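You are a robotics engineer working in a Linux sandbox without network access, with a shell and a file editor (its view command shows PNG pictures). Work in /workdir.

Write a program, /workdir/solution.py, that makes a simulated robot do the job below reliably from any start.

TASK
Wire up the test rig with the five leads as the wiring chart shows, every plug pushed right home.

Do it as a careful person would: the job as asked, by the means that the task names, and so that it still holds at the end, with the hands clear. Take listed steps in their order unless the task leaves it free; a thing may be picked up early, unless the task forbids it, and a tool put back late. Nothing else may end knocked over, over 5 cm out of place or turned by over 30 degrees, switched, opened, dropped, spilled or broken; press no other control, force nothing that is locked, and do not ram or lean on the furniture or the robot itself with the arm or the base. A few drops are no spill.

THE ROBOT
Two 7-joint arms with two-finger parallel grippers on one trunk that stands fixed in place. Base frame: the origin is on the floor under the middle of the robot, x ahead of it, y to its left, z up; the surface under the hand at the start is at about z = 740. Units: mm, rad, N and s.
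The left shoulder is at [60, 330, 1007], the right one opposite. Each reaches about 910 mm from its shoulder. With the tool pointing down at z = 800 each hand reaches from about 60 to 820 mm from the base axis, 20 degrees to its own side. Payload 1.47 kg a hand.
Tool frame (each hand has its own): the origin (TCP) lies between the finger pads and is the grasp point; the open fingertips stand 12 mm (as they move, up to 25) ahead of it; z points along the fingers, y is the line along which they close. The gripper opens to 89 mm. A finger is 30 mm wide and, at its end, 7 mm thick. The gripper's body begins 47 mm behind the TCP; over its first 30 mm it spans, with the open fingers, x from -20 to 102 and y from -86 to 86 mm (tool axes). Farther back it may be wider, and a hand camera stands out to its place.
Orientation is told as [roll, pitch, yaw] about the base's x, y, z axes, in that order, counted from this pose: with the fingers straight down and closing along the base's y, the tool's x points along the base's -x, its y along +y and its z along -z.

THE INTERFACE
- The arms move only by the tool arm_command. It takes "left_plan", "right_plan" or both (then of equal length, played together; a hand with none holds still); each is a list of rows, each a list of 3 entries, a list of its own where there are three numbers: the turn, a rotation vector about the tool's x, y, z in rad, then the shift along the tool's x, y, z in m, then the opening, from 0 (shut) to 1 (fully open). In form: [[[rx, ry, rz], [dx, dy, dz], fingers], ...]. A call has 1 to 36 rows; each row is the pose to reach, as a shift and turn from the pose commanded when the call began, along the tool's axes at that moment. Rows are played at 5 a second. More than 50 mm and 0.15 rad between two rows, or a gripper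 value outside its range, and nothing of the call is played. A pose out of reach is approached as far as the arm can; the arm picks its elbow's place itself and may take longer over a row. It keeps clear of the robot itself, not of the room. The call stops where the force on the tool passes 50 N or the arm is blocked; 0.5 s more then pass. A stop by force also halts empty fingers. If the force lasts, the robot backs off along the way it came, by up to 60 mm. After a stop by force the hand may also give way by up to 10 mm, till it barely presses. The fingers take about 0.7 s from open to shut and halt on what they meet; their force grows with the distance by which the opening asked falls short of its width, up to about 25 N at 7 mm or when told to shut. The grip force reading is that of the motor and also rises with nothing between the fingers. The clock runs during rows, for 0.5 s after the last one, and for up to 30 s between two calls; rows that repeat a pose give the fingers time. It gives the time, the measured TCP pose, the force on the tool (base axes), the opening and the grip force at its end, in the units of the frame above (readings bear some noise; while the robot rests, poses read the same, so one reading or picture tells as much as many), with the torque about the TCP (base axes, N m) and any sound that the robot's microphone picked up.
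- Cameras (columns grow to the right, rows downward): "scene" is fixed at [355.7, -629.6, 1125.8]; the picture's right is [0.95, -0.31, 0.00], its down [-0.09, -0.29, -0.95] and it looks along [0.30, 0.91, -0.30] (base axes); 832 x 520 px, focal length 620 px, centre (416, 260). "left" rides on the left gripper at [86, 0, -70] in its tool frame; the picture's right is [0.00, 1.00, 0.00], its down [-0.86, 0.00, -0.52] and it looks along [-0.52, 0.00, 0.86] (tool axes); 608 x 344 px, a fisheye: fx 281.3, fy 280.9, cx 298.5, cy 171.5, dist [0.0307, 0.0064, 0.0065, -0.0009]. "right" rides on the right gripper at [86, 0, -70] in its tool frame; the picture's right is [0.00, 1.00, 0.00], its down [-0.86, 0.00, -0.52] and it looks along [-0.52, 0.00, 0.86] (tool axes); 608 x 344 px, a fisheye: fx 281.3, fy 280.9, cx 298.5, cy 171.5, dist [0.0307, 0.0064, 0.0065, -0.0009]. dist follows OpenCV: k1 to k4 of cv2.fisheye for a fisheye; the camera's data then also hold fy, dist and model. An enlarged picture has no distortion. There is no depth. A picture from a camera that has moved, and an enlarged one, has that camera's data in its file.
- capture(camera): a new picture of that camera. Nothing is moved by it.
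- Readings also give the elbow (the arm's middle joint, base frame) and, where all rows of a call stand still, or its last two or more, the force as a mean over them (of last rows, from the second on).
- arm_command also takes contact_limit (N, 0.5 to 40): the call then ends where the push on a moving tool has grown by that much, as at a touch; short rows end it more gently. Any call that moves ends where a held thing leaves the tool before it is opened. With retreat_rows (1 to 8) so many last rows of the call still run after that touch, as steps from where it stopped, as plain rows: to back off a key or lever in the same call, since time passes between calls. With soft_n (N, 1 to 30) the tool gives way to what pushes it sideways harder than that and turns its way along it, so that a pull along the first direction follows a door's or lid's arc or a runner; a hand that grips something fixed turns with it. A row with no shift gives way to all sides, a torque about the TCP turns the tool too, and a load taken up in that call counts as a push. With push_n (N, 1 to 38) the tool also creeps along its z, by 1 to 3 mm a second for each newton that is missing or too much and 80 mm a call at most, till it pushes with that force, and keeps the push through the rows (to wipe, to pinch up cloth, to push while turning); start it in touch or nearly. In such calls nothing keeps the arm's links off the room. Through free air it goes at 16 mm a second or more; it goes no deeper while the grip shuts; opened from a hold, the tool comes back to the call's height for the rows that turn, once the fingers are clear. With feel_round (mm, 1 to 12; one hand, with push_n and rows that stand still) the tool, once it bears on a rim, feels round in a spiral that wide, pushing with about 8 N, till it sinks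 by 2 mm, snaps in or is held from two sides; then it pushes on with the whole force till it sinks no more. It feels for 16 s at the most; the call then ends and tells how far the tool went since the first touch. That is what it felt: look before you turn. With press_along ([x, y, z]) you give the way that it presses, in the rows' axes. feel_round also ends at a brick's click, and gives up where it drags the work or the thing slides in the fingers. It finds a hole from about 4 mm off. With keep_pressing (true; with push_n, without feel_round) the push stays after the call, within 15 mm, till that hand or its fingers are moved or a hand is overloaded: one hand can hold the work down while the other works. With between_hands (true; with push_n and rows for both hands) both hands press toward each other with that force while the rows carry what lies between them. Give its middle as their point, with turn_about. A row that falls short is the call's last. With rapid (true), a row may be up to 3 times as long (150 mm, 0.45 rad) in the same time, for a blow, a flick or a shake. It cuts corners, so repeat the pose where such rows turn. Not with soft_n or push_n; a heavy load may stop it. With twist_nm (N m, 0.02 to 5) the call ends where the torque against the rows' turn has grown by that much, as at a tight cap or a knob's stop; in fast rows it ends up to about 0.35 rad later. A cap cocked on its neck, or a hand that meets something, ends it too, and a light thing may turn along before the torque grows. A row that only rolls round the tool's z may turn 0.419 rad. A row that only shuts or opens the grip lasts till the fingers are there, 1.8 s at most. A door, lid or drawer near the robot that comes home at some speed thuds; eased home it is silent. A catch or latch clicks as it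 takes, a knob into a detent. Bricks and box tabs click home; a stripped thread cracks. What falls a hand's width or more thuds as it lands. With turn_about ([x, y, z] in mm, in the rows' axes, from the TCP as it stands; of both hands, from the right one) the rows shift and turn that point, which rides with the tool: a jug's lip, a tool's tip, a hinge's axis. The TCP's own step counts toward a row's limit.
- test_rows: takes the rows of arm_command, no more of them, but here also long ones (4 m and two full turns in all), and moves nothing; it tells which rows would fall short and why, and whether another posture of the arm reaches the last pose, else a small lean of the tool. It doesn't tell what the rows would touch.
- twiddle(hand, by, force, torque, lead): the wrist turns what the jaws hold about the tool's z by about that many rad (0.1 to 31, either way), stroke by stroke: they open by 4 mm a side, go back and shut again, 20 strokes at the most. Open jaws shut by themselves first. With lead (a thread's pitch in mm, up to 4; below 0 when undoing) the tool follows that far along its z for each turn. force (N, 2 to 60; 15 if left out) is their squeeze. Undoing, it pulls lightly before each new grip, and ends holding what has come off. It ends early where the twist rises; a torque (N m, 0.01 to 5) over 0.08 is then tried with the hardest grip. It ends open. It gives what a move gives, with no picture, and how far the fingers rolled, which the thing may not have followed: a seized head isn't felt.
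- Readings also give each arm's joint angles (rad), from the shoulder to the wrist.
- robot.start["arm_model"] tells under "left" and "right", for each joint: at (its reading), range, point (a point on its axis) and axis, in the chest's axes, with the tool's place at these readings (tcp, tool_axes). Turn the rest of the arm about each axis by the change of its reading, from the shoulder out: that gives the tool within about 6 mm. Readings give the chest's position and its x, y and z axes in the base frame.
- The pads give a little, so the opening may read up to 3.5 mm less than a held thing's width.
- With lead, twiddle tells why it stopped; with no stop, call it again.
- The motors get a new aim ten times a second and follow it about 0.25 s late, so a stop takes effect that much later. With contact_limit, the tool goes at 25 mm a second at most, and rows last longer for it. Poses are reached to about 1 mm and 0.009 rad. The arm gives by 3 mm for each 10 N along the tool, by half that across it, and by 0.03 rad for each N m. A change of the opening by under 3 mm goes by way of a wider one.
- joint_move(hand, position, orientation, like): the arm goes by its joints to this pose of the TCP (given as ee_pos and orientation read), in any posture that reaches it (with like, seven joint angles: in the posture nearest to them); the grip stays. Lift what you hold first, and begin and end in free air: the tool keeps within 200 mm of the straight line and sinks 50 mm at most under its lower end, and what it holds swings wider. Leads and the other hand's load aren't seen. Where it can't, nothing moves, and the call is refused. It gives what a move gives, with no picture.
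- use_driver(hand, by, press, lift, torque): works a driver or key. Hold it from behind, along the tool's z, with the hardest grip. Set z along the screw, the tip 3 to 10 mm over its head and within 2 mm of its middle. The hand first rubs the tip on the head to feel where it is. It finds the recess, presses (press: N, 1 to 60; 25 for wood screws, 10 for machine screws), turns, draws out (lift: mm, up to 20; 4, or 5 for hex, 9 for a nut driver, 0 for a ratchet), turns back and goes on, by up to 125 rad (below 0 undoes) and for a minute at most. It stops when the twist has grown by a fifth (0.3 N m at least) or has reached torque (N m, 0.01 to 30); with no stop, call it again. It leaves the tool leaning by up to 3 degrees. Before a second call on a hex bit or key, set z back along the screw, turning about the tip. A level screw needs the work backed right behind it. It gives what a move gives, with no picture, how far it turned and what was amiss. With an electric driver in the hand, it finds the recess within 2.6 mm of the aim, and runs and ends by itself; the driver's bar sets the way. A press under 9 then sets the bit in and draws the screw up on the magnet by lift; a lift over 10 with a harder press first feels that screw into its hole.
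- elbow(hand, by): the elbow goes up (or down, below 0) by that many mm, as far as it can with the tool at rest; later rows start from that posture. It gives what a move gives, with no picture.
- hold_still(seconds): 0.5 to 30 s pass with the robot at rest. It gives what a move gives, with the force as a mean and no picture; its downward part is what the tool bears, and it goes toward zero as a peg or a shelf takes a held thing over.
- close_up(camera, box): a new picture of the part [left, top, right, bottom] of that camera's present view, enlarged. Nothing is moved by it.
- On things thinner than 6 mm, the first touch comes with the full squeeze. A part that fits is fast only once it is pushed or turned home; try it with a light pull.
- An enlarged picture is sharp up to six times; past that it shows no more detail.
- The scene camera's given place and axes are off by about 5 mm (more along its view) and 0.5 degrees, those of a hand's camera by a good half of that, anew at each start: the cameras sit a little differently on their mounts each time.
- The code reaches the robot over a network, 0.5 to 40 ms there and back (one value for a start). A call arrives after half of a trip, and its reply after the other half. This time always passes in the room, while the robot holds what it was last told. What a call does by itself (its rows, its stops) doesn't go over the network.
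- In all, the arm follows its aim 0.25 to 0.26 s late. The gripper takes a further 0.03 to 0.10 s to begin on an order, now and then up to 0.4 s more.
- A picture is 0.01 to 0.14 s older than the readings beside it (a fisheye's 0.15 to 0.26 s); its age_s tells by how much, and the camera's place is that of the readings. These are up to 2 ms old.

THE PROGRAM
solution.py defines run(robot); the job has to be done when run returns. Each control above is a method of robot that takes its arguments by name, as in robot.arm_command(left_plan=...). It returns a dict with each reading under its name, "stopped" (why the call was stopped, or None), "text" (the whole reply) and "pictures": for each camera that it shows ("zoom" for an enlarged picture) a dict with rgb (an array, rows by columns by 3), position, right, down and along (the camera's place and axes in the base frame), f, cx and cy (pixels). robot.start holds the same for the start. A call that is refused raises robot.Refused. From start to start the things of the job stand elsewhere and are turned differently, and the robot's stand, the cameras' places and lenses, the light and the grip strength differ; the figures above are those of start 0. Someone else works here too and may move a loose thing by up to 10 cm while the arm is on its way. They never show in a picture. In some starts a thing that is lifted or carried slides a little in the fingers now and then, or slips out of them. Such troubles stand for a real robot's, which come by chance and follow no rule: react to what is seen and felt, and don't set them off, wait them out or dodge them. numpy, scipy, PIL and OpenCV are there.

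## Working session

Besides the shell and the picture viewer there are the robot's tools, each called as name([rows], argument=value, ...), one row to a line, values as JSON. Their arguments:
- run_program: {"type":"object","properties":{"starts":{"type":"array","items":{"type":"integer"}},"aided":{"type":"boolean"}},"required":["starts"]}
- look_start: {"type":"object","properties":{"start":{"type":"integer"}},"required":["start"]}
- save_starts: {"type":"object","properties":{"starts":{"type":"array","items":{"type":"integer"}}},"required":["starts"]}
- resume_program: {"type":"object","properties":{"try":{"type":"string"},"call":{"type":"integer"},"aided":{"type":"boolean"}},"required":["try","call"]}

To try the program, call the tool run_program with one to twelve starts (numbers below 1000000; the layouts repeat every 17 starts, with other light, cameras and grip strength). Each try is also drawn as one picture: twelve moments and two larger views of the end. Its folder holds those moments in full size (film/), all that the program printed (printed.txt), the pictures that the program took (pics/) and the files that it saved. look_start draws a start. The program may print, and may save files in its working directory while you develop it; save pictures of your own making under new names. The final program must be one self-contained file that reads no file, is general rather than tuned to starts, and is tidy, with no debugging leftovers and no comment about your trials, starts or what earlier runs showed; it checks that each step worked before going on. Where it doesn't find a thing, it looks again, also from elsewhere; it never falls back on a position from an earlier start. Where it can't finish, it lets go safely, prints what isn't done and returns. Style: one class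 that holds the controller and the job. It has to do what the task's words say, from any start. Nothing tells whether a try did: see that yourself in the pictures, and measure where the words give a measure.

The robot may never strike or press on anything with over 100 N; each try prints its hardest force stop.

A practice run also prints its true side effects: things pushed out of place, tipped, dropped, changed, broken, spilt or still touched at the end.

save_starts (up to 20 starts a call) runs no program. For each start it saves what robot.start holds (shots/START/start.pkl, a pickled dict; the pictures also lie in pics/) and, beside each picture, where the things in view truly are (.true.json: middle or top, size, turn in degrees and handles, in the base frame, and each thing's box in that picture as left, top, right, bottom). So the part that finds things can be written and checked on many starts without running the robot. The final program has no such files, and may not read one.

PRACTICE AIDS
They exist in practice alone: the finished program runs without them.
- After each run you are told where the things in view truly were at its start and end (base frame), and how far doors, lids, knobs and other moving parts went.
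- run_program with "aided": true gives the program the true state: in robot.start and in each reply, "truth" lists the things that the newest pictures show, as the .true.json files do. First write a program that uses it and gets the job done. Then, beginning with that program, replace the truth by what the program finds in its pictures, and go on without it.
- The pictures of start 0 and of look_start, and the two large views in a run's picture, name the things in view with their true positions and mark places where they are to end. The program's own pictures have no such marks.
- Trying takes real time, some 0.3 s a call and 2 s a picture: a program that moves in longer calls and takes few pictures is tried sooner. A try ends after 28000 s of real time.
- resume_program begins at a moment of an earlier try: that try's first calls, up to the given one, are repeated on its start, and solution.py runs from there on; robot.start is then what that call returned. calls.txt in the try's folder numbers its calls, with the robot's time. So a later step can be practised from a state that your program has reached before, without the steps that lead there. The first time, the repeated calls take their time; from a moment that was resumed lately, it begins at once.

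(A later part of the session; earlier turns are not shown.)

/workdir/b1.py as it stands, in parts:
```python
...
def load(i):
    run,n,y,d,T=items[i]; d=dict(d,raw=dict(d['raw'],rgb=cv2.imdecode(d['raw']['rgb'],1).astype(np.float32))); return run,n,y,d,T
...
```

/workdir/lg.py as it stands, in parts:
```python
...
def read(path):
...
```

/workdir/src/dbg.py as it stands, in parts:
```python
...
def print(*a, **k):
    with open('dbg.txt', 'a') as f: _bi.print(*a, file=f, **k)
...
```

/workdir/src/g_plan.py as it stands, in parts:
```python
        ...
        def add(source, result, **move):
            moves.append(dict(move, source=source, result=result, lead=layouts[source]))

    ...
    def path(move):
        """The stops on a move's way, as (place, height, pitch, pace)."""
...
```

run_program(starts=[1000,1001,1002,1003,1004,1005,1006,1007,1008,1009,1010,1011], aided=false)

```text
start 1000: the program ran to its end; ended at 817 s after 449 calls; force stops 0; side effects: none; picture: runs/031_start1000/film.png
truly, at the start (base frame, mm): red power lead middle [357.0, 393.0, 743.0]; yellow power plug middle [439.0, 437.0, 746.0], turned -82.0 degrees; yellow power plug middle [448.0, 373.0, 746.0], turned -82.0 degrees; red power lead middle [363.0, 55.0, 743.0]; yellow power plug middle [451.0, 86.0, 746.0], turned -91.0 degrees; yellow power plug middle [450.0, 22.0, 746.0], turned -91.0 degrees; black motor lead middle [335.0, 317.0, 743.0]; orange motor plug middle [426.0, 302.0, 746.0], turned -120.0 degrees; orange motor plug middle [394.0, 246.0, 746.0], turned -120.0 degrees; blue signal lead middle [394.0, 285.0, 751.0]; white signal plug middle [483.0, 291.0, 746.0], turned -107.0 degrees; white signal plug middle [464.0, 230.0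, 746.0], turned -107.0 degrees; blue signal lead middle [406.0, -126.0, 743.0]; white signal plug middle [482.0, -74.0, 746.0], turned -76.0 degrees; white signal plug middle [497.0, -137.0, 746.0], turned -76.0 degrees
truly, at the end (base frame, mm): red power lead middle [458.0, 409.0, 764.0]; yellow power plug middle [544.0, 461.0, 774.0], turned -90.0 degrees; yellow power plug middle [544.0, 357.0, 774.0], turned -90.0 degrees; red power lead middle [457.0, 284.0, 761.0]; yellow power plug middle [544.0, 315.0, 774.0], turned -90.0 degrees; yellow power plug middle [544.0, 253.0, 774.0], turned -90.0 degrees; black motor lead middle [458.0, 159.0, 768.0]; orange motor plug middle [542.0, 211.0, 774.0], turned -90.0 degrees; orange motor plug middle [542.0, 107.0, 774.0], turned -90.0 degrees; blue signal lead middle [461.0, 107.0, 771.0]; white signal plug middle [542.0, 169.0, 774.0], turned -90.0 degrees; white signal plug middle [542.0, 45.0, 774.0], turned -90.0 degrees; blue signal lead middle [456.0, -70.0, 764.0]; white signal plug middle [542.0, -39.0, 774.0], turned -90.0 degrees; white signal plug middle [541.0, -101.0, 774.0], turned -90.0 degrees; drone camera middle [365.0, -410.0, 751.0], turned 180.0 degrees
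All five leads are wired and seen to be home.

start 1001: the program ran to its end; ended at 757 s after 394 calls; force stops 0; side effects: none; picture: runs/031_start1001/film.png
truly, at the start (base frame, mm): red power lead middle [423.0, 398.0, 743.0]; yellow power plug middle [506.0, 441.0, 746.0], turned -82.0 degrees; yellow power plug middle [515.0, 378.0, 746.0], turned -82.0 degrees; red power lead middle [371.0, 140.0, 743.0]; yellow power plug middle [452.0, 187.0, 747.0], turned -80.0 degrees; yellow power plug middle [464.0, 124.0, 746.0], turned -80.0 degrees; black motor lead middle [458.0, 307.0, 743.0]; orange motor plug middle [543.0, 341.0, 746.0], turned -89.0 degrees; orange motor plug middle [545.0, 277.0, 746.0], turned -89.0 degrees; blue signal lead middle [454.0, 171.0, 743.0]; white signal plug middle [529.0, 224.0, 746.0], turned -75.0 degrees; white signal plug middle [545.0, 162.0, 746.0], turned -75.0 degrees; blue signal lead middle [415.0, -106.0, 743.0]; white signal plug middle [476.0, -38.0, 746.0], turned -63.0 degrees; white signal plug middle [506.0, -94.0, 746.0], turned -62.0 degrees; flight controller middle [418.0, -260.0, 744.0], turned 0.0 degrees
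truly, at the end (base frame, mm): red power lead middle [508.0, 409.0, 763.0]; yellow power plug middle [594.0, 461.0, 774.0], turned -90.0 degrees; yellow power plug middle [594.0, 357.0, 774.0], turned -90.0 degrees; red power lead middle [507.0, 283.0, 763.0]; yellow power plug middle [594.0, 315.0, 774.0], turned -90.0 degrees; yellow power plug middle [593.0, 253.0, 774.0], turned -90.0 degrees; black motor lead middle [508.0, 159.0, 765.0]; orange motor plug middle [591.0, 211.0, 774.0], turned -90.0 degrees; orange motor plug middle [592.0, 107.0, 774.0], turned -90.0 degrees; blue signal lead middle [510.0, 107.0, 764.0]; white signal plug middle [592.0, 169.0, 774.0], turned -90.0 degrees; white signal plug middle [592.0, 45.0, 774.0], turned -90.0 degrees; blue signal lead middle [506.0, -70.0, 764.0]; white signal plug middle [591.0, -39.0, 774.0], turned -90.0 degrees; white signal plug middle [591.0, -101.0, 774.0], turned -90.0 degrees; drone camera middle [415.0, -410.0, 751.0], turned 180.0 degrees
All five leads are wired and seen to be home.

start 1002: the program ran to its end; ended at 843 s after 435 calls; force stops 0; side effects: none; picture: runs/031_start1002/film.png
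truly, at the start (base frame, mm): red power lead middle [445.0, 391.0, 743.0]; yellow power plug middle [539.0, 399.0, 746.0], turned -105.0 degrees; yellow power plug middle [522.0, 337.0, 746.0], turned -105.0 degrees; red power lead middle [399.0, 69.0, 743.0]; yellow power plug middle [476.0, 123.0, 747.0], turned -75.0 degrees; yellow power plug middle [492.0, 60.0, 747.0], turned -74.0 degrees; black motor lead middle [437.0, 240.0, 743.0]; orange motor plug middle [520.0, 280.0, 746.0], turned -84.0 degrees; orange motor plug middle [526.0, 217.0, 746.0], turned -84.0 degrees; blue signal lead middle [462.0, 133.0, 743.0]; white signal plug middle [541.0, 172.0, 746.0], turned -92.0 degrees; white signal plug middle [539.0, 108.0, 746.0], turned -92.0 degrees; blue signal lead middle [441.0, 10.0, 744.0]; white signal plug middle [532.0, 2.0, 746.0], turned -116.0 degrees; white signal plug middle [505.0, -56.0, 746.0], turned -115.0 degrees; flight controller middle [468.0, -310.0, 744.0], turned 0.0 degrees
truly, at the end (base frame, mm): red power lead middle [557.0, 234.0, 762.0]; yellow power plug middle [644.0, 265.0, 774.0], turned -90.0 degrees; yellow power plug middle [643.0, 203.0, 774.0], turned -90.0 degrees; red power lead middle [558.0, 359.0, 773.0]; yellow power plug middle [644.0, 307.0, 774.0], turned 90.0 degrees; yellow power plug middle [643.0, 411.0, 774.0], turned 90.0 degrees; black motor lead middle [558.0, 109.0, 766.0]; orange motor plug middle [642.0, 161.0, 774.0], turned -90.0 degrees; orange motor plug middle [641.0, 57.0, 774.0], turned -90.0 degrees; blue signal lead middle [566.0, 48.0, 765.0]; white signal plug middle [642.0, 119.0, 774.0], turned -90.0 degrees; white signal plug middle [642.0, -5.0, 774.0], turned -90.0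 degrees; blue signal lead middle [555.0, -119.0, 770.0]; white signal plug middle [641.0, -89.0, 775.0], turned -90.0 degrees; white signal plug middle [641.0, -151.0, 774.0], turned -90.0 degrees; drone camera middle [465.0, -460.0, 751.0], turned -180.0 degrees
Trouble: the fingers met something beside a power plug
All five leads are wired and seen to be home.

start 1003: the program ran to its end; ended at 777 s after 409 calls; force stops 0; side effects: none; picture: runs/031_start1003/film.png
truly, at the start (base frame, mm): red power lead middle [555.0, 410.0, 743.0]; yellow power plug middle [639.0, 451.0, 746.0], turned -84.0 degrees; yellow power plug middle [646.0, 387.0, 746.0], turned -84.0 degrees; red power lead middle [528.0, 8.0, 743.0]; yellow power plug middle [594.0, 74.0, 746.0], turned -65.0 degrees; yellow power plug middle [621.0, 16.0, 746.0], turned -65.0 degrees; black motor lead middle [558.0, 320.0, 743.0]; orange motor plug middle [645.0, 349.0, 746.0], turned -92.0 degrees; orange motor plug middle [643.0, 285.0, 746.0], turned -92.0 degrees; blue signal lead middle [558.0, 205.0, 743.0]; white signal plug middle [648.0, 186.0, 746.0], turned -122.0 degrees; white signal plug middle [614.0, 132.0, 746.0], turned -122.0 degrees; blue signal lead middle [566.0, -148.0, 743.0]; white signal plug middle [640.0, -93.0, 746.0], turned -73.0 degrees; white signal plug middle [658.0, -154.0, 746.0], turned -73.0 degrees; flight controller middle [518.0, -260.0, 744.0], turned 0.0 degrees
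truly, at the end (base frame, mm): red power lead middle [608.0, 409.0, 764.0]; yellow power plug middle [694.0, 461.0, 774.0], turned -90.0 degrees; yellow power plug middle [694.0, 357.0, 774.0], turned -90.0 degrees; red power lead middle [607.0, 283.0, 760.0]; yellow power plug middle [694.0, 315.0, 774.0], turned -90.0 degrees; yellow power plug middle [694.0, 253.0, 774.0], turned -90.0 degrees; black motor lead middle [608.0, 159.0, 766.0]; orange motor plug middle [692.0, 211.0, 774.0], turned -90.0 degrees; orange motor plug middle [692.0, 107.0, 774.0], turned -90.0 degrees; blue signal lead middle [610.0, 107.0, 764.0]; white signal plug middle [692.0, 169.0, 774.0], turned -90.0 degrees; white signal plug middle [692.0, 45.0, 774.0], turned -90.0 degrees; blue signal lead middle [607.0, -70.0, 763.0]; white signal plug middle [692.0, -39.0, 774.0], turned -90.0 degrees; white signal plug middle [691.0, -101.0, 774.0], turned -90.0 degrees; drone camera middle [515.0, -410.0, 751.0], turned 180.0 degrees
All five leads are wired and seen to be home.

start 1004: the program ran to its end; ended at 894 s after 476 calls; force stops 0; side effects: none; picture: runs/031_start1004/film.png
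truly, at the start (base frame, mm): red power lead middle [471.0, 366.0, 743.0]; yellow power plug middle [534.0, 435.0, 746.0], turned -62.0 degrees; yellow power plug middle [564.0, 378.0, 746.0], turned -62.0 degrees; red power lead middle [484.0, -26.0, 743.0]; yellow power plug middle [546.0, 44.0, 746.0], turned -62.0 degrees; yellow power plug middle [577.0, -12.0, 746.0], turned -61.0 degrees; black motor lead middle [480.0, 252.0, 743.0]; orange motor plug middle [559.0, 299.0, 746.0], turned -80.0 degrees; orange motor plug middle [570.0, 236.0, 746.0], turned -80.0 degrees; blue signal lead middle [455.0, 106.0, 743.0]; white signal plug middle [513.0, 177.0, 746.0], turned -60.0 degrees; white signal plug middle [546.0, 122.0, 746.0], turned -60.0 degrees; blue signal lead middle [459.0, -174.0, 743.0]; white signal plug middle [528.0, -114.0, 746.0], turned -69.0 degrees; white signal plug middle [551.0, -174.0, 746.0], turned -69.0 degrees; flight controller middle [468.0, -310.0, 744.0], turned 0.0 degrees
truly, at the end (base frame, mm): red power lead middle [558.0, 359.0, 764.0]; yellow power plug middle [644.0, 411.0, 774.0], turned -90.0 degrees; yellow power plug middle [644.0, 307.0, 774.0], turned -90.0 degrees; red power lead middle [558.0, 233.0, 759.0]; yellow power plug middle [644.0, 265.0, 774.0], turned -90.0 degrees; yellow power plug middle [644.0, 203.0, 774.0], turned -90.0 degrees; black motor lead middle [558.0, 109.0, 763.0]; orange motor plug middle [641.0, 161.0, 774.0], turned -90.0 degrees; orange motor plug middle [642.0, 57.0, 774.0], turned -90.0 degrees; blue signal lead middle [560.0, 57.0, 765.0]; white signal plug middle [642.0, 119.0, 774.0], turned -90.0 degrees; white signal plug middle [642.0, -5.0, 774.0], turned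 -90.0 degrees; blue signal lead middle [556.0, -120.0, 764.0]; white signal plug middle [641.0, -89.0, 774.0], turned -90.0 degrees; white signal plug middle [641.0, -151.0, 774.0], turned -90.0 degrees; drone camera middle [465.0, -460.0, 751.0], turned 180.0 degrees
All five leads are wired and seen to be home.

start 1005: the program ran to its end; ended at 646 s after 366 calls; force stops 0; side effects: none; picture: runs/031_start1005/film.png
truly, at the start (base frame, mm): red power lead middle [566.0, 449.0, 743.0]; yellow power plug middle [660.0, 454.0, 746.0], turned -107.0 degrees; yellow power plug middle [641.0, 393.0, 746.0], turned -107.0 degrees; red power lead middle [521.0, 8.0, 743.0]; yellow power plug middle [613.0, 20.0, 746.0], turned -102.0 degrees; yellow power plug middle [600.0, -42.0, 746.0], turned -103.0 degrees; black motor lead middle [504.0, 213.0, 743.0]; orange motor plug middle [574.0, 272.0, 746.0], turned -71.0 degrees; orange motor plug middle [595.0, 212.0, 746.0], turned -71.0 degrees; blue signal lead middle [528.0, 90.0, 743.0]; white signal plug middle [614.0, 127.0, 746.0], turned -86.0 degrees; white signal plug middle [613.0, 67.0, 746.0], turned -83.0 degrees; blue signal lead middle [558.0, -157.0, 743.0]; white signal plug middle [644.0, -123.0, 746.0], turned -89.0 degrees; white signal plug middle [645.0, -187.0, 746.0], turned -89.0 degrees; flight controller middle [518.0, -310.0, 744.0], turned 0.0 degrees
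truly, at the end (base frame, mm): red power lead middle [608.0, 359.0, 764.0]; yellow power plug middle [694.0, 411.0, 774.0], turned -90.0 degrees; yellow power plug middle [694.0, 307.0, 774.0], turned -90.0 degrees; red power lead middle [608.0, 233.0, 759.0]; yellow power plug middle [694.0, 265.0, 774.0], turned -90.0 degrees; yellow power plug middle [694.0, 203.0, 774.0], turned -90.0 degrees; black motor lead middle [608.0, 109.0, 766.0]; orange motor plug middle [692.0, 161.0, 774.0], turned -90.0 degrees; orange motor plug middle [692.0, 57.0, 774.0], turned -90.0 degrees; blue signal lead middle [610.0, 56.0, 764.0]; white signal plug middle [692.0, 119.0, 774.0], turned -90.0 degrees; white signal plug middle [692.0, -5.0, 774.0], turned -90.0 degrees; blue signal lead middle [606.0, -120.0, 764.0]; white signal plug middle [691.0, -89.0, 774.0], turned -90.0 degrees; white signal plug middle [692.0, -151.0, 774.0], turned -90.0 degrees; drone camera middle [515.0, -460.0, 751.0], turned 180.0 degrees
All five leads are wired and seen to be home.

start 1006: the program ran to its end; ended at 783 s after 403 calls; force stops 0; side effects: none; picture: runs/031_start1006/film.png
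truly, at the start (base frame, mm): red power lead middle [449.0, 461.0, 743.0]; yellow power plug middle [541.0, 477.0, 746.0], turned -100.0 degrees; yellow power plug middle [530.0, 414.0, 746.0], turned -100.0 degrees; red power lead middle [469.0, 6.0, 745.0]; yellow power plug middle [541.0, 68.0, 746.0], turned -71.0 degrees; yellow power plug middle [561.0, 7.0, 746.0], turned -71.0 degrees; black motor lead middle [499.0, 315.0, 743.0]; orange motor plug middle [591.0, 315.0, 746.0], turned -111.0 degrees; orange motor plug middle [568.0, 255.0, 746.0], turned -111.0 degrees; blue signal lead middle [519.0, 204.0, 743.0]; white signal plug middle [610.0, 198.0, 746.0], turned -114.0 degrees; white signal plug middle [584.0, 140.0, 746.0], turned -114.0 degrees; blue signal lead middle [429.0, -58.0, 743.0]; white signal plug middle [503.0, -4.0, 746.0], turned -74.0 degrees; white signal plug middle [521.0, -66.0, 746.0], turned -74.0 degrees; propeller duct middle [580.0, -253.0, 753.0], turned -90.0 degrees
truly, at the end (base frame, mm): red power lead middle [559.0, 409.0, 759.0]; yellow power plug middle [643.0, 461.0, 774.0], turned -90.0 degrees; yellow power plug middle [643.0, 357.0, 774.0], turned -90.0 degrees; red power lead middle [557.0, 280.0, 764.0]; yellow power plug middle [643.0, 315.0, 774.0], turned -90.0 degrees; yellow power plug middle [643.0, 253.0, 774.0], turned -90.0 degrees; black motor lead middle [558.0, 159.0, 765.0]; orange motor plug middle [641.0, 211.0, 774.0], turned -90.0 degrees; orange motor plug middle [641.0, 107.0, 774.0], turned -90.0 degrees; blue signal lead middle [560.0, 107.0, 763.0]; white signal plug middle [641.0, 169.0, 774.0], turned -90.0 degrees; white signal plug middle [641.0, 45.0, 774.0], turned -90.0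 degrees; blue signal lead middle [557.0, -70.0, 763.0]; white signal plug middle [642.0, -39.0, 774.0], turned -90.0 degrees; white signal plug middle [642.0, -101.0, 774.0], turned -90.0 degrees; drone camera middle [465.0, -410.0, 751.0], turned -180.0 degrees
All five leads are wired and seen to be home.

start 1007: the program ran to its end; ended at 736 s after 420 calls; force stops 0; side effects: none; picture: runs/031_start1007/film.png
truly, at the start (base frame, mm): red power lead middle [371.0, 320.0, 743.0]; yellow power plug middle [446.0, 377.0, 746.0], turned -73.0 degrees; yellow power plug middle [465.0, 316.0, 746.0], turned -73.0 degrees; red power lead middle [448.0, -1.0, 743.0]; yellow power plug middle [540.0, 18.0, 746.0], turned -99.0 degrees; yellow power plug middle [530.0, -46.0, 746.0], turned -99.0 degrees; black motor lead middle [413.0, 201.0, 743.0]; orange motor plug middle [477.0, 267.0, 746.0], turned -65.0 degrees; orange motor plug middle [504.0, 209.0, 746.0], turned -65.0 degrees; blue signal lead middle [441.0, 119.0, 743.0]; white signal plug middle [523.0, 159.0, 746.0], turned -85.0 degrees; white signal plug middle [529.0, 95.0, 746.0], turned -85.0 degrees; blue signal lead middle [360.0, -95.0, 743.0]; white signal plug middle [450.0, -79.0, 746.0], turned -100.0 degrees; white signal plug middle [439.0, -142.0, 746.0], turned -100.0 degrees; propeller duct middle [530.0, -303.0, 753.0], turned -90.0 degrees
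truly, at the end (base frame, mm): red power lead middle [509.0, 359.0, 760.0]; yellow power plug middle [593.0, 411.0, 774.0], turned -90.0 degrees; yellow power plug middle [594.0, 307.0, 774.0], turned -90.0 degrees; red power lead middle [506.0, 234.0, 764.0]; yellow power plug middle [593.0, 265.0, 774.0], turned -90.0 degrees; yellow power plug middle [593.0, 203.0, 774.0], turned -90.0 degrees; black motor lead middle [508.0, 109.0, 766.0]; orange motor plug middle [591.0, 161.0, 774.0], turned -90.0 degrees; orange motor plug middle [591.0, 57.0, 774.0], turned -90.0 degrees; blue signal lead middle [510.0, 57.0, 764.0]; white signal plug middle [591.0, 119.0, 774.0], turned -90.0 degrees; white signal plug middle [591.0, -5.0, 774.0], turned -90.0 degrees; blue signal lead middle [506.0, -120.0, 765.0]; white signal plug middle [591.0, -89.0, 774.0], turned -90.0 degrees; white signal plug middle [592.0, -151.0, 774.0], turned -90.0 degrees; drone camera middle [415.0, -460.0, 751.0], turned -180.0 degrees
Trouble: the motor plug sits badly in the fingers
All five leads are wired and seen to be home.

start 1008: the program ran to its end; ended at 714 s after 383 calls; force stops 0; side effects: none; picture: runs/031_start1008/film.png
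truly, at the start (base frame, mm): red power lead middle [371.0, 327.0, 744.0]; yellow power plug middle [456.0, 367.0, 746.0], turned -85.0 degrees; yellow power plug middle [461.0, 302.0, 747.0], turned -85.0 degrees; red power lead middle [470.0, 83.0, 748.0]; yellow power plug middle [562.0, 105.0, 746.0], turned -104.0 degrees; yellow power plug middle [547.0, 43.0, 747.0], turned -103.0 degrees; black motor lead middle [454.0, 310.0, 743.0]; orange motor plug middle [541.0, 339.0, 746.0], turned -92.0 degrees; orange motor plug middle [539.0, 275.0, 746.0], turned -92.0 degrees; blue signal lead middle [394.0, 165.0, 743.0]; white signal plug middle [476.0, 206.0, 746.0], turned -84.0 degrees; white signal plug middle [483.0, 142.0, 746.0], turned -84.0 degrees; blue signal lead middle [383.0, 65.0, 743.0]; white signal plug middle [474.0, 56.0, 746.0], turned -116.0 degrees; white signal plug middle [446.0, -2.0, 746.0], turned -116.0 degrees; propeller duct middle [530.0, -253.0, 753.0], turned -90.0 degrees
truly, at the end (base frame, mm): red power lead middle [508.0, 409.0, 764.0]; yellow power plug middle [593.0, 461.0, 774.0], turned -90.0 degrees; yellow power plug middle [593.0, 357.0, 774.0], turned -90.0 degrees; red power lead middle [509.0, 273.0, 772.0]; yellow power plug middle [594.0, 315.0, 774.0], turned -90.0 degrees; yellow power plug middle [593.0, 253.0, 774.0], turned -90.0 degrees; black motor lead middle [508.0, 159.0, 763.0]; orange motor plug middle [591.0, 211.0, 774.0], turned -90.0 degrees; orange motor plug middle [591.0, 107.0, 774.0], turned -90.0 degrees; blue signal lead middle [506.0, -70.0, 764.0]; white signal plug middle [592.0, -39.0, 774.0], turned -90.0 degrees; white signal plug middle [592.0, -101.0, 774.0], turned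 -90.0 degrees; blue signal lead middle [510.0, 107.0, 766.0]; white signal plug middle [591.0, 169.0, 774.0], turned -90.0 degrees; white signal plug middle [592.0, 45.0, 774.0], turned -90.0 degrees; drone camera middle [415.0, -410.0, 751.0], turned -180.0 degrees
All five leads are wired and seen to be home.

start 1009: the program ran to its end; ended at 910 s after 461 calls; force stops 0; side effects: none; picture: runs/031_start1009/film.png
truly, at the start (base frame, mm): red power lead middle [368.0, 340.0, 744.0]; yellow power plug middle [435.0, 406.0, 746.0], turned -65.0 degrees; yellow power plug middle [459.0, 353.0, 747.0], turned -60.0 degrees; red power lead middle [351.0, -4.0, 743.0]; yellow power plug middle [431.0, 45.0, 746.0], turned -78.0 degrees; yellow power plug middle [444.0, -18.0, 746.0], turned -78.0 degrees; black motor lead middle [359.0, 285.0, 745.0]; orange motor plug middle [456.0, 289.0, 746.0], turned -104.0 degrees; orange motor plug middle [424.0, 226.0, 746.0], turned -109.0 degrees; blue signal lead middle [425.0, 241.0, 743.0]; white signal plug middle [509.0, 277.0, 746.0], turned -88.0 degrees; white signal plug middle [512.0, 213.0, 746.0], turned -88.0 degrees; blue signal lead middle [388.0, -113.0, 743.0]; white signal plug middle [466.0, -65.0, 746.0], turned -79.0 degrees; white signal plug middle [478.0, -128.0, 746.0], turned -79.0 degrees; wiring chart middle [816.0, 212.0, 873.0], turned -90.0 degrees
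truly, at the end (base frame, mm): red power lead middle [459.0, 359.0, 762.0]; yellow power plug middle [544.0, 411.0, 774.0], turned -90.0 degrees; yellow power plug middle [544.0, 307.0, 774.0], turned -90.0 degrees; red power lead middle [457.0, 234.0, 761.0]; yellow power plug middle [544.0, 265.0, 774.0], turned -90.0 degrees; yellow power plug middle [544.0, 203.0, 774.0], turned -90.0 degrees; black motor lead middle [459.0, 109.0, 761.0]; orange motor plug middle [542.0, 161.0, 774.0], turned -90.0 degrees; orange motor plug middle [541.0, 57.0, 773.0], turned -90.0 degrees; blue signal lead middle [456.0, -121.0, 763.0]; white signal plug middle [541.0, -89.0, 774.0], turned -90.0 degrees; white signal plug middle [541.0, -151.0, 774.0], turned -90.0 degrees; blue signal lead middle [460.0, 57.0, 765.0]; white signal plug middle [541.0, 119.0, 774.0], turned -90.0 degrees; white signal plug middle [542.0, -5.0, 774.0], turned -90.0 degrees; drone camera middle [365.0, -460.0, 751.0], turned 180.0 degrees
Trouble: the fingers met something beside a power plug
Trouble: the fingers met something beside a power plug
All five leads are wired and seen to be home.

start 1010: the program ran to its end; ended at 947 s after 520 calls; force stops 0; side effects: none; picture: runs/031_start1010/film.png
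truly, at the start (base frame, mm): red power lead middle [461.0, 331.0, 743.0]; yellow power plug middle [526.0, 398.0, 746.0], turned -62.0 degrees; yellow power plug middle [556.0, 341.0, 746.0], turned -62.0 degrees; red power lead middle [395.0, 43.0, 743.0]; yellow power plug middle [488.0, 42.0, 746.0], turned -110.0 degrees; yellow power plug middle [466.0, -18.0, 746.0], turned -110.0 degrees; black motor lead middle [378.0, 232.0, 743.0]; orange motor plug middle [455.0, 282.0, 746.0], turned -77.0 degrees; orange motor plug middle [469.0, 220.0, 746.0], turned -77.0 degrees; blue signal lead middle [475.0, 211.0, 743.0]; white signal plug middle [565.0, 227.0, 746.0], turned -101.0 degrees; white signal plug middle [553.0, 164.0, 746.0], turned -101.0 degrees; blue signal lead middle [451.0, -61.0, 743.0]; white signal plug middle [540.0, -42.0, 746.0], turned -98.0 degrees; white signal plug middle [531.0, -106.0, 746.0], turned -98.0 degrees; propeller duct middle [530.0, -303.0, 753.0], turned -90.0 degrees
truly, at the end (base frame, mm): red power lead middle [508.0, 361.0, 764.0]; yellow power plug middle [594.0, 411.0, 774.0], turned -90.0 degrees; yellow power plug middle [594.0, 307.0, 774.0], turned -90.0 degrees; red power lead middle [507.0, 234.0, 761.0]; yellow power plug middle [594.0, 265.0, 774.0], turned -90.0 degrees; yellow power plug middle [594.0, 203.0, 774.0], turned -90.0 degrees; black motor lead middle [508.0, 108.0, 764.0]; orange motor plug middle [591.0, 161.0, 774.0], turned -90.0 degrees; orange motor plug middle [592.0, 57.0, 774.0], turned -90.0 degrees; blue signal lead middle [510.0, 57.0, 766.0]; white signal plug middle [592.0, 119.0, 774.0], turned -90.0 degrees; white signal plug middle [592.0, -5.0, 774.0], turned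 -90.0 degrees; blue signal lead middle [506.0, -121.0, 764.0]; white signal plug middle [591.0, -89.0, 774.0], turned -90.0 degrees; white signal plug middle [591.0, -151.0, 774.0], turned -90.0 degrees; drone camera middle [415.0, -460.0, 751.0], turned 180.0 degrees
Trouble: the signal plug sits badly in the fingers
All five leads are wired and seen to be home.

start 1011: the program ran to its end; ended at 831 s after 420 calls; force stops 0; side effects: none; picture: runs/031_start1011/film.png
truly, at the start (base frame, mm): red power lead middle [570.0, 465.0, 743.0]; yellow power plug middle [662.0, 451.0, 746.0], turned -119.0 degrees; yellow power plug middle [632.0, 395.0, 746.0], turned -119.0 degrees; red power lead middle [495.0, 67.0, 743.0]; yellow power plug middle [587.0, 50.0, 746.0], turned -121.0 degrees; yellow power plug middle [554.0, -5.0, 746.0], turned -121.0 degrees; black motor lead middle [495.0, 288.0, 743.0]; orange motor plug middle [586.0, 302.0, 746.0], turned -102.0 degrees; orange motor plug middle [573.0, 239.0, 746.0], turned -102.0 degrees; blue signal lead middle [560.0, 202.0, 743.0]; white signal plug middle [654.0, 218.0, 746.0], turned -108.0 degrees; white signal plug middle [635.0, 157.0, 746.0], turned -108.0 degrees; blue signal lead middle [491.0, -85.0, 743.0]; white signal plug middle [581.0, -106.0, 746.0], turned -124.0 degrees; white signal plug middle [545.0, -159.0, 746.0], turned -124.0 degrees; flight controller middle [518.0, -310.0, 744.0], turned 0.0 degrees
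truly, at the end (base frame, mm): red power lead middle [608.0, 359.0, 764.0]; yellow power plug middle [694.0, 411.0, 774.0], turned -90.0 degrees; yellow power plug middle [694.0, 307.0, 774.0], turned -90.0 degrees; red power lead middle [607.0, 234.0, 762.0]; yellow power plug middle [694.0, 265.0, 774.0], turned -90.0 degrees; yellow power plug middle [694.0, 203.0, 774.0], turned -90.0 degrees; black motor lead middle [608.0, 109.0, 765.0]; orange motor plug middle [692.0, 161.0, 774.0], turned -90.0 degrees; orange motor plug middle [691.0, 57.0, 774.0], turned -90.0 degrees; blue signal lead middle [611.0, 49.0, 763.0]; white signal plug middle [692.0, 119.0, 774.0], turned -90.0 degrees; white signal plug middle [692.0, -5.0, 774.0], turned -90.0 degrees; blue signal lead middle [606.0, -120.0, 765.0]; white signal plug middle [692.0, -89.0, 774.0], turned -90.0 degrees; white signal plug middle [691.0, -151.0, 774.0], turned -90.0 degrees; drone camera middle [515.0, -460.0, 751.0], turned 180.0 degrees
All five leads are wired and seen to be home.
```

```bash
cd /workdir; ls runs/031_start1002 runs/031_start1002/film; head -5 runs/031_start1002/calls.txt | cut -c1-300; for d in runs/031_*; do echo $d snap $(grep -c snap $d/calls.txt) pop $(grep -c "pop" $d/calls.txt) thud $(grep -c thud $d/calls.txt); done; ls runs/031_start1002/pics | wc -l
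```

```text
runs/031_start1002:
calls.txt
film
film.png
pics
printed.txt
solution.py

runs/031_start1002/film:
00_0s.png
01_35s.png
02_66s.png
03_121s.png
04_151s.png
05_197s.png
06_256s.png
07_326s.png
08_414s.png
09_577s.png
10_716s.png
11_843s.png
1 2.4 s arm_command
2 4.2 s arm_command
3 11.5 s joint_move
4 13.8 s arm_command
5 13.8 s close_up
runs/031_start1000 snap 0 pop 0 thud 0
runs/031_start1001 snap 0 pop 0 thud 0
runs/031_start1002 snap 0 pop 0 thud 0
runs/031_start1003 snap 0 pop 0 thud 0
runs/031_start1004 snap 0 pop 0 thud 0
runs/031_start1005 snap 0 pop 0 thud 0
runs/031_start1006 snap 0 pop 0 thud 0
runs/031_start1007 snap 0 pop 0 thud 0
runs/031_start1008 snap 0 pop 0 thud 0
runs/031_start1009 snap 0 pop 0 thud 0
runs/031_start1010 snap 0 pop 0 thud 0
runs/031_start1011 snap 0 pop 0 thud 0
180
```

View /workdir/runs/031_start1002/film.png

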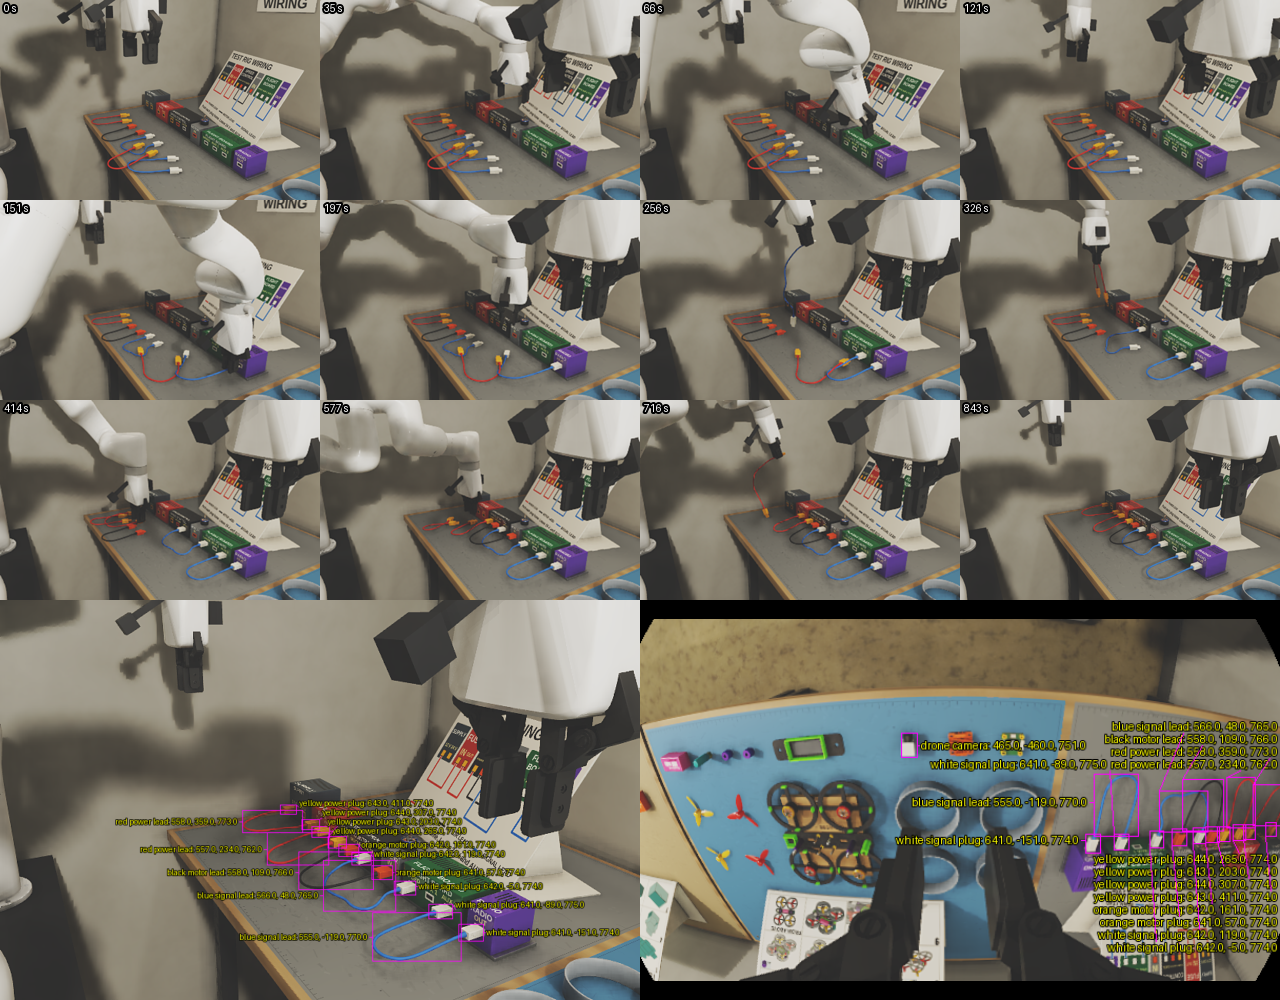

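```bash
cd /workdir; ls runs/031_start1002/pics | grep png | tail -12; python - <<'EOF'
import glob, cv2, numpy as np
fs=sorted(glob.glob('/workdir/runs/031_start1002/pics/*.png'))[-10:]
ims=[cv2.imread(f) for f in fs]
print([i.shape for i in ims])
ims=[cv2.resize(i,(340,340)) for i in ims]
cv2.imwrite('/workdir/tmp/mo.png',np.vstack([np.hstack(ims[:5]),np.hstack(ims[5:])]))
EOF
```

```text
419_zoom.png
429_zoom.png
433_zoom.png
437_zoom.png
441_zoom.png
445_zoom.png
449_zoom.png
457_zoom.png
461_zoom.png
465_zoom.png
474_zoom.png
479_zoom.png
[(608, 608, 3), (608, 608, 3), (608, 608, 3), (608, 608, 3), (608, 608, 3), (608, 608, 3), (608, 608, 3), (608, 608, 3), (608, 608, 3), (608, 608, 3)]
```

View /workdir/tmp/mo.png

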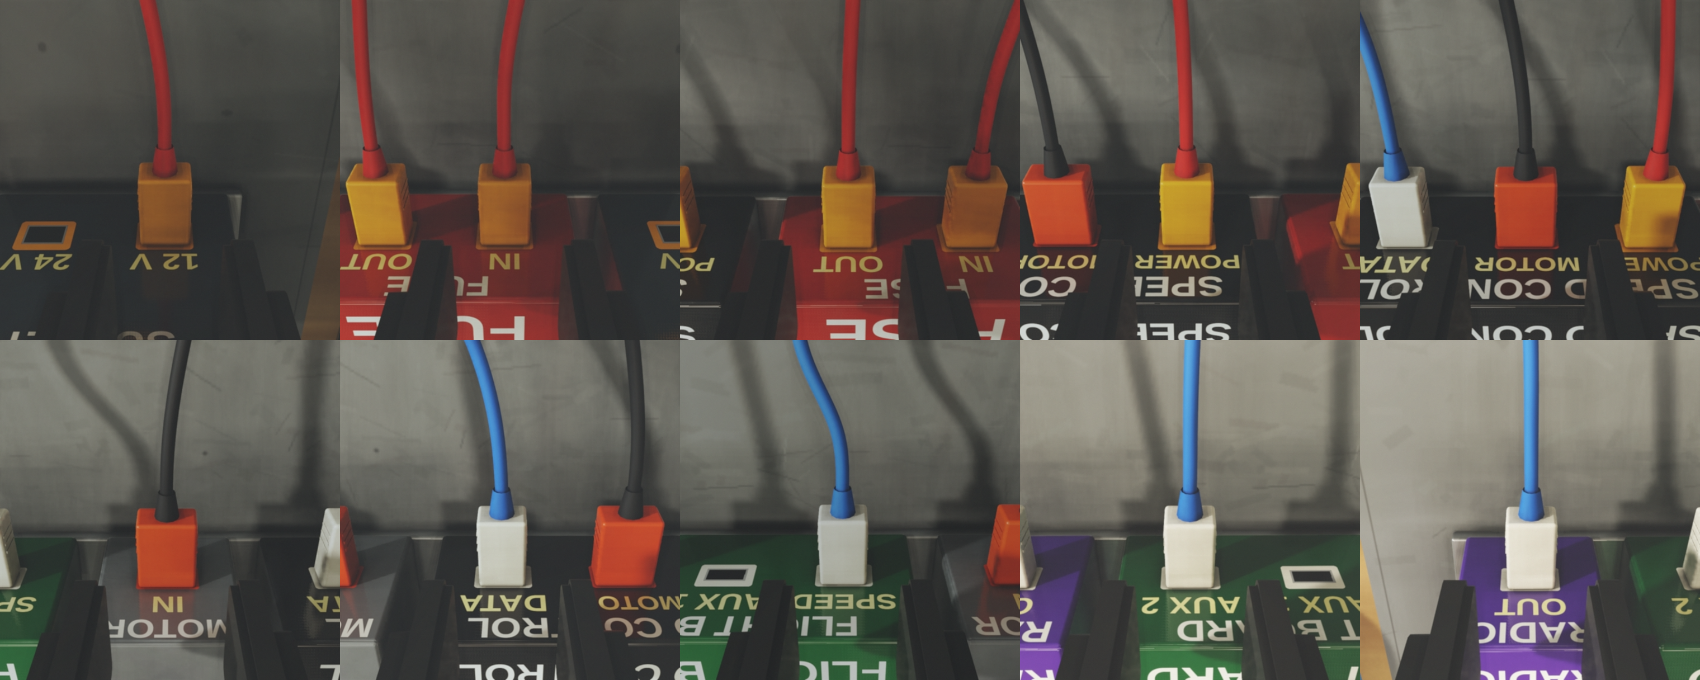

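```bash
cd /workdir; cat > tmp/flip.py <<'EOF'
import glob,pickle,re,os
for d in sorted(glob.glob('runs/02[4-9]_*')+glob.glob('runs/030_*')):
    f=d+'/log.pkl'
    if not os.path.exists(f): continue
    seen={}
    with open(f,'rb') as h:
        L=[]
        while True:
            try: x=pickle.load(h)
            except EOFError: break
            L.append(x.get('truth'))
    fl=set()
    for t in L[-10:]:
        for o in t or []:
            if 'plug' in o.get('name','') and abs(o.get('turn',o.get('turn_deg',0))-90)<5 and abs(o['middle'][2]-774)<2: fl.add((o['name'],round(o['middle'][1])))
    if fl:
        txt=open(d+'/dbg.txt').read()
        print(d,fl,'home lines',len(re.findall(r'   home',txt)),'unheard',len(re.findall(r'   home.*False',txt)),'snaps',txt.count('snap'))
print(L[-1][0] if L[-1] else None)
EOF
python tmp/flip.py
```

```text
{'name': 'red power lead', 'centre': [558.0, 359.0, 764.0], 'corners': [[617.0, 307.0, 773.0], [617.0, 411.0, 774.0], [526.0, 388.0, 758.0], [526.0, 330.0, 758.0]], 'top_z': 774.0}
```

```bash
cd /workdir; python - <<'EOF'
import pickle
h=open('runs/030_start424/log.pkl','rb'); L=[]
while True:
    try: L.append(pickle.load(h)['truth'])
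    except EOFError: break
print([o for o in L[-1] if 'plug' in o['name']][:1])
EOF
```

```text
[{'name': 'yellow power plug', 'centre': [644.0, 411.0, 774.0], 'size': [17.0, 13.0, 39.0], 'yaw': -90.0, 'tilt': 90, 'foot_top_z': [767.0, 781.0]}]
```

```bash
cd /workdir; sed -i "s/o.get('turn',o.get('turn_deg',0))/o['yaw']/; s/o\['middle'\]/o['centre']/g; /^print(L/d" tmp/flip.py; python tmp/flip.py
```

```text
runs/025_start57 {('yellow power plug', 411), ('yellow power plug', 307)} home lines 16 unheard 0 snaps 14
runs/025_start6 {('yellow power plug', 411), ('yellow power plug', 307)} home lines 12 unheard 0 snaps 11
runs/026_start116 {('orange motor plug', 107), ('orange motor plug', 211)} home lines 11 unheard 0 snaps 11
runs/026_start125 {('yellow power plug', 411), ('yellow power plug', 307)} home lines 13 unheard 0 snaps 10
```

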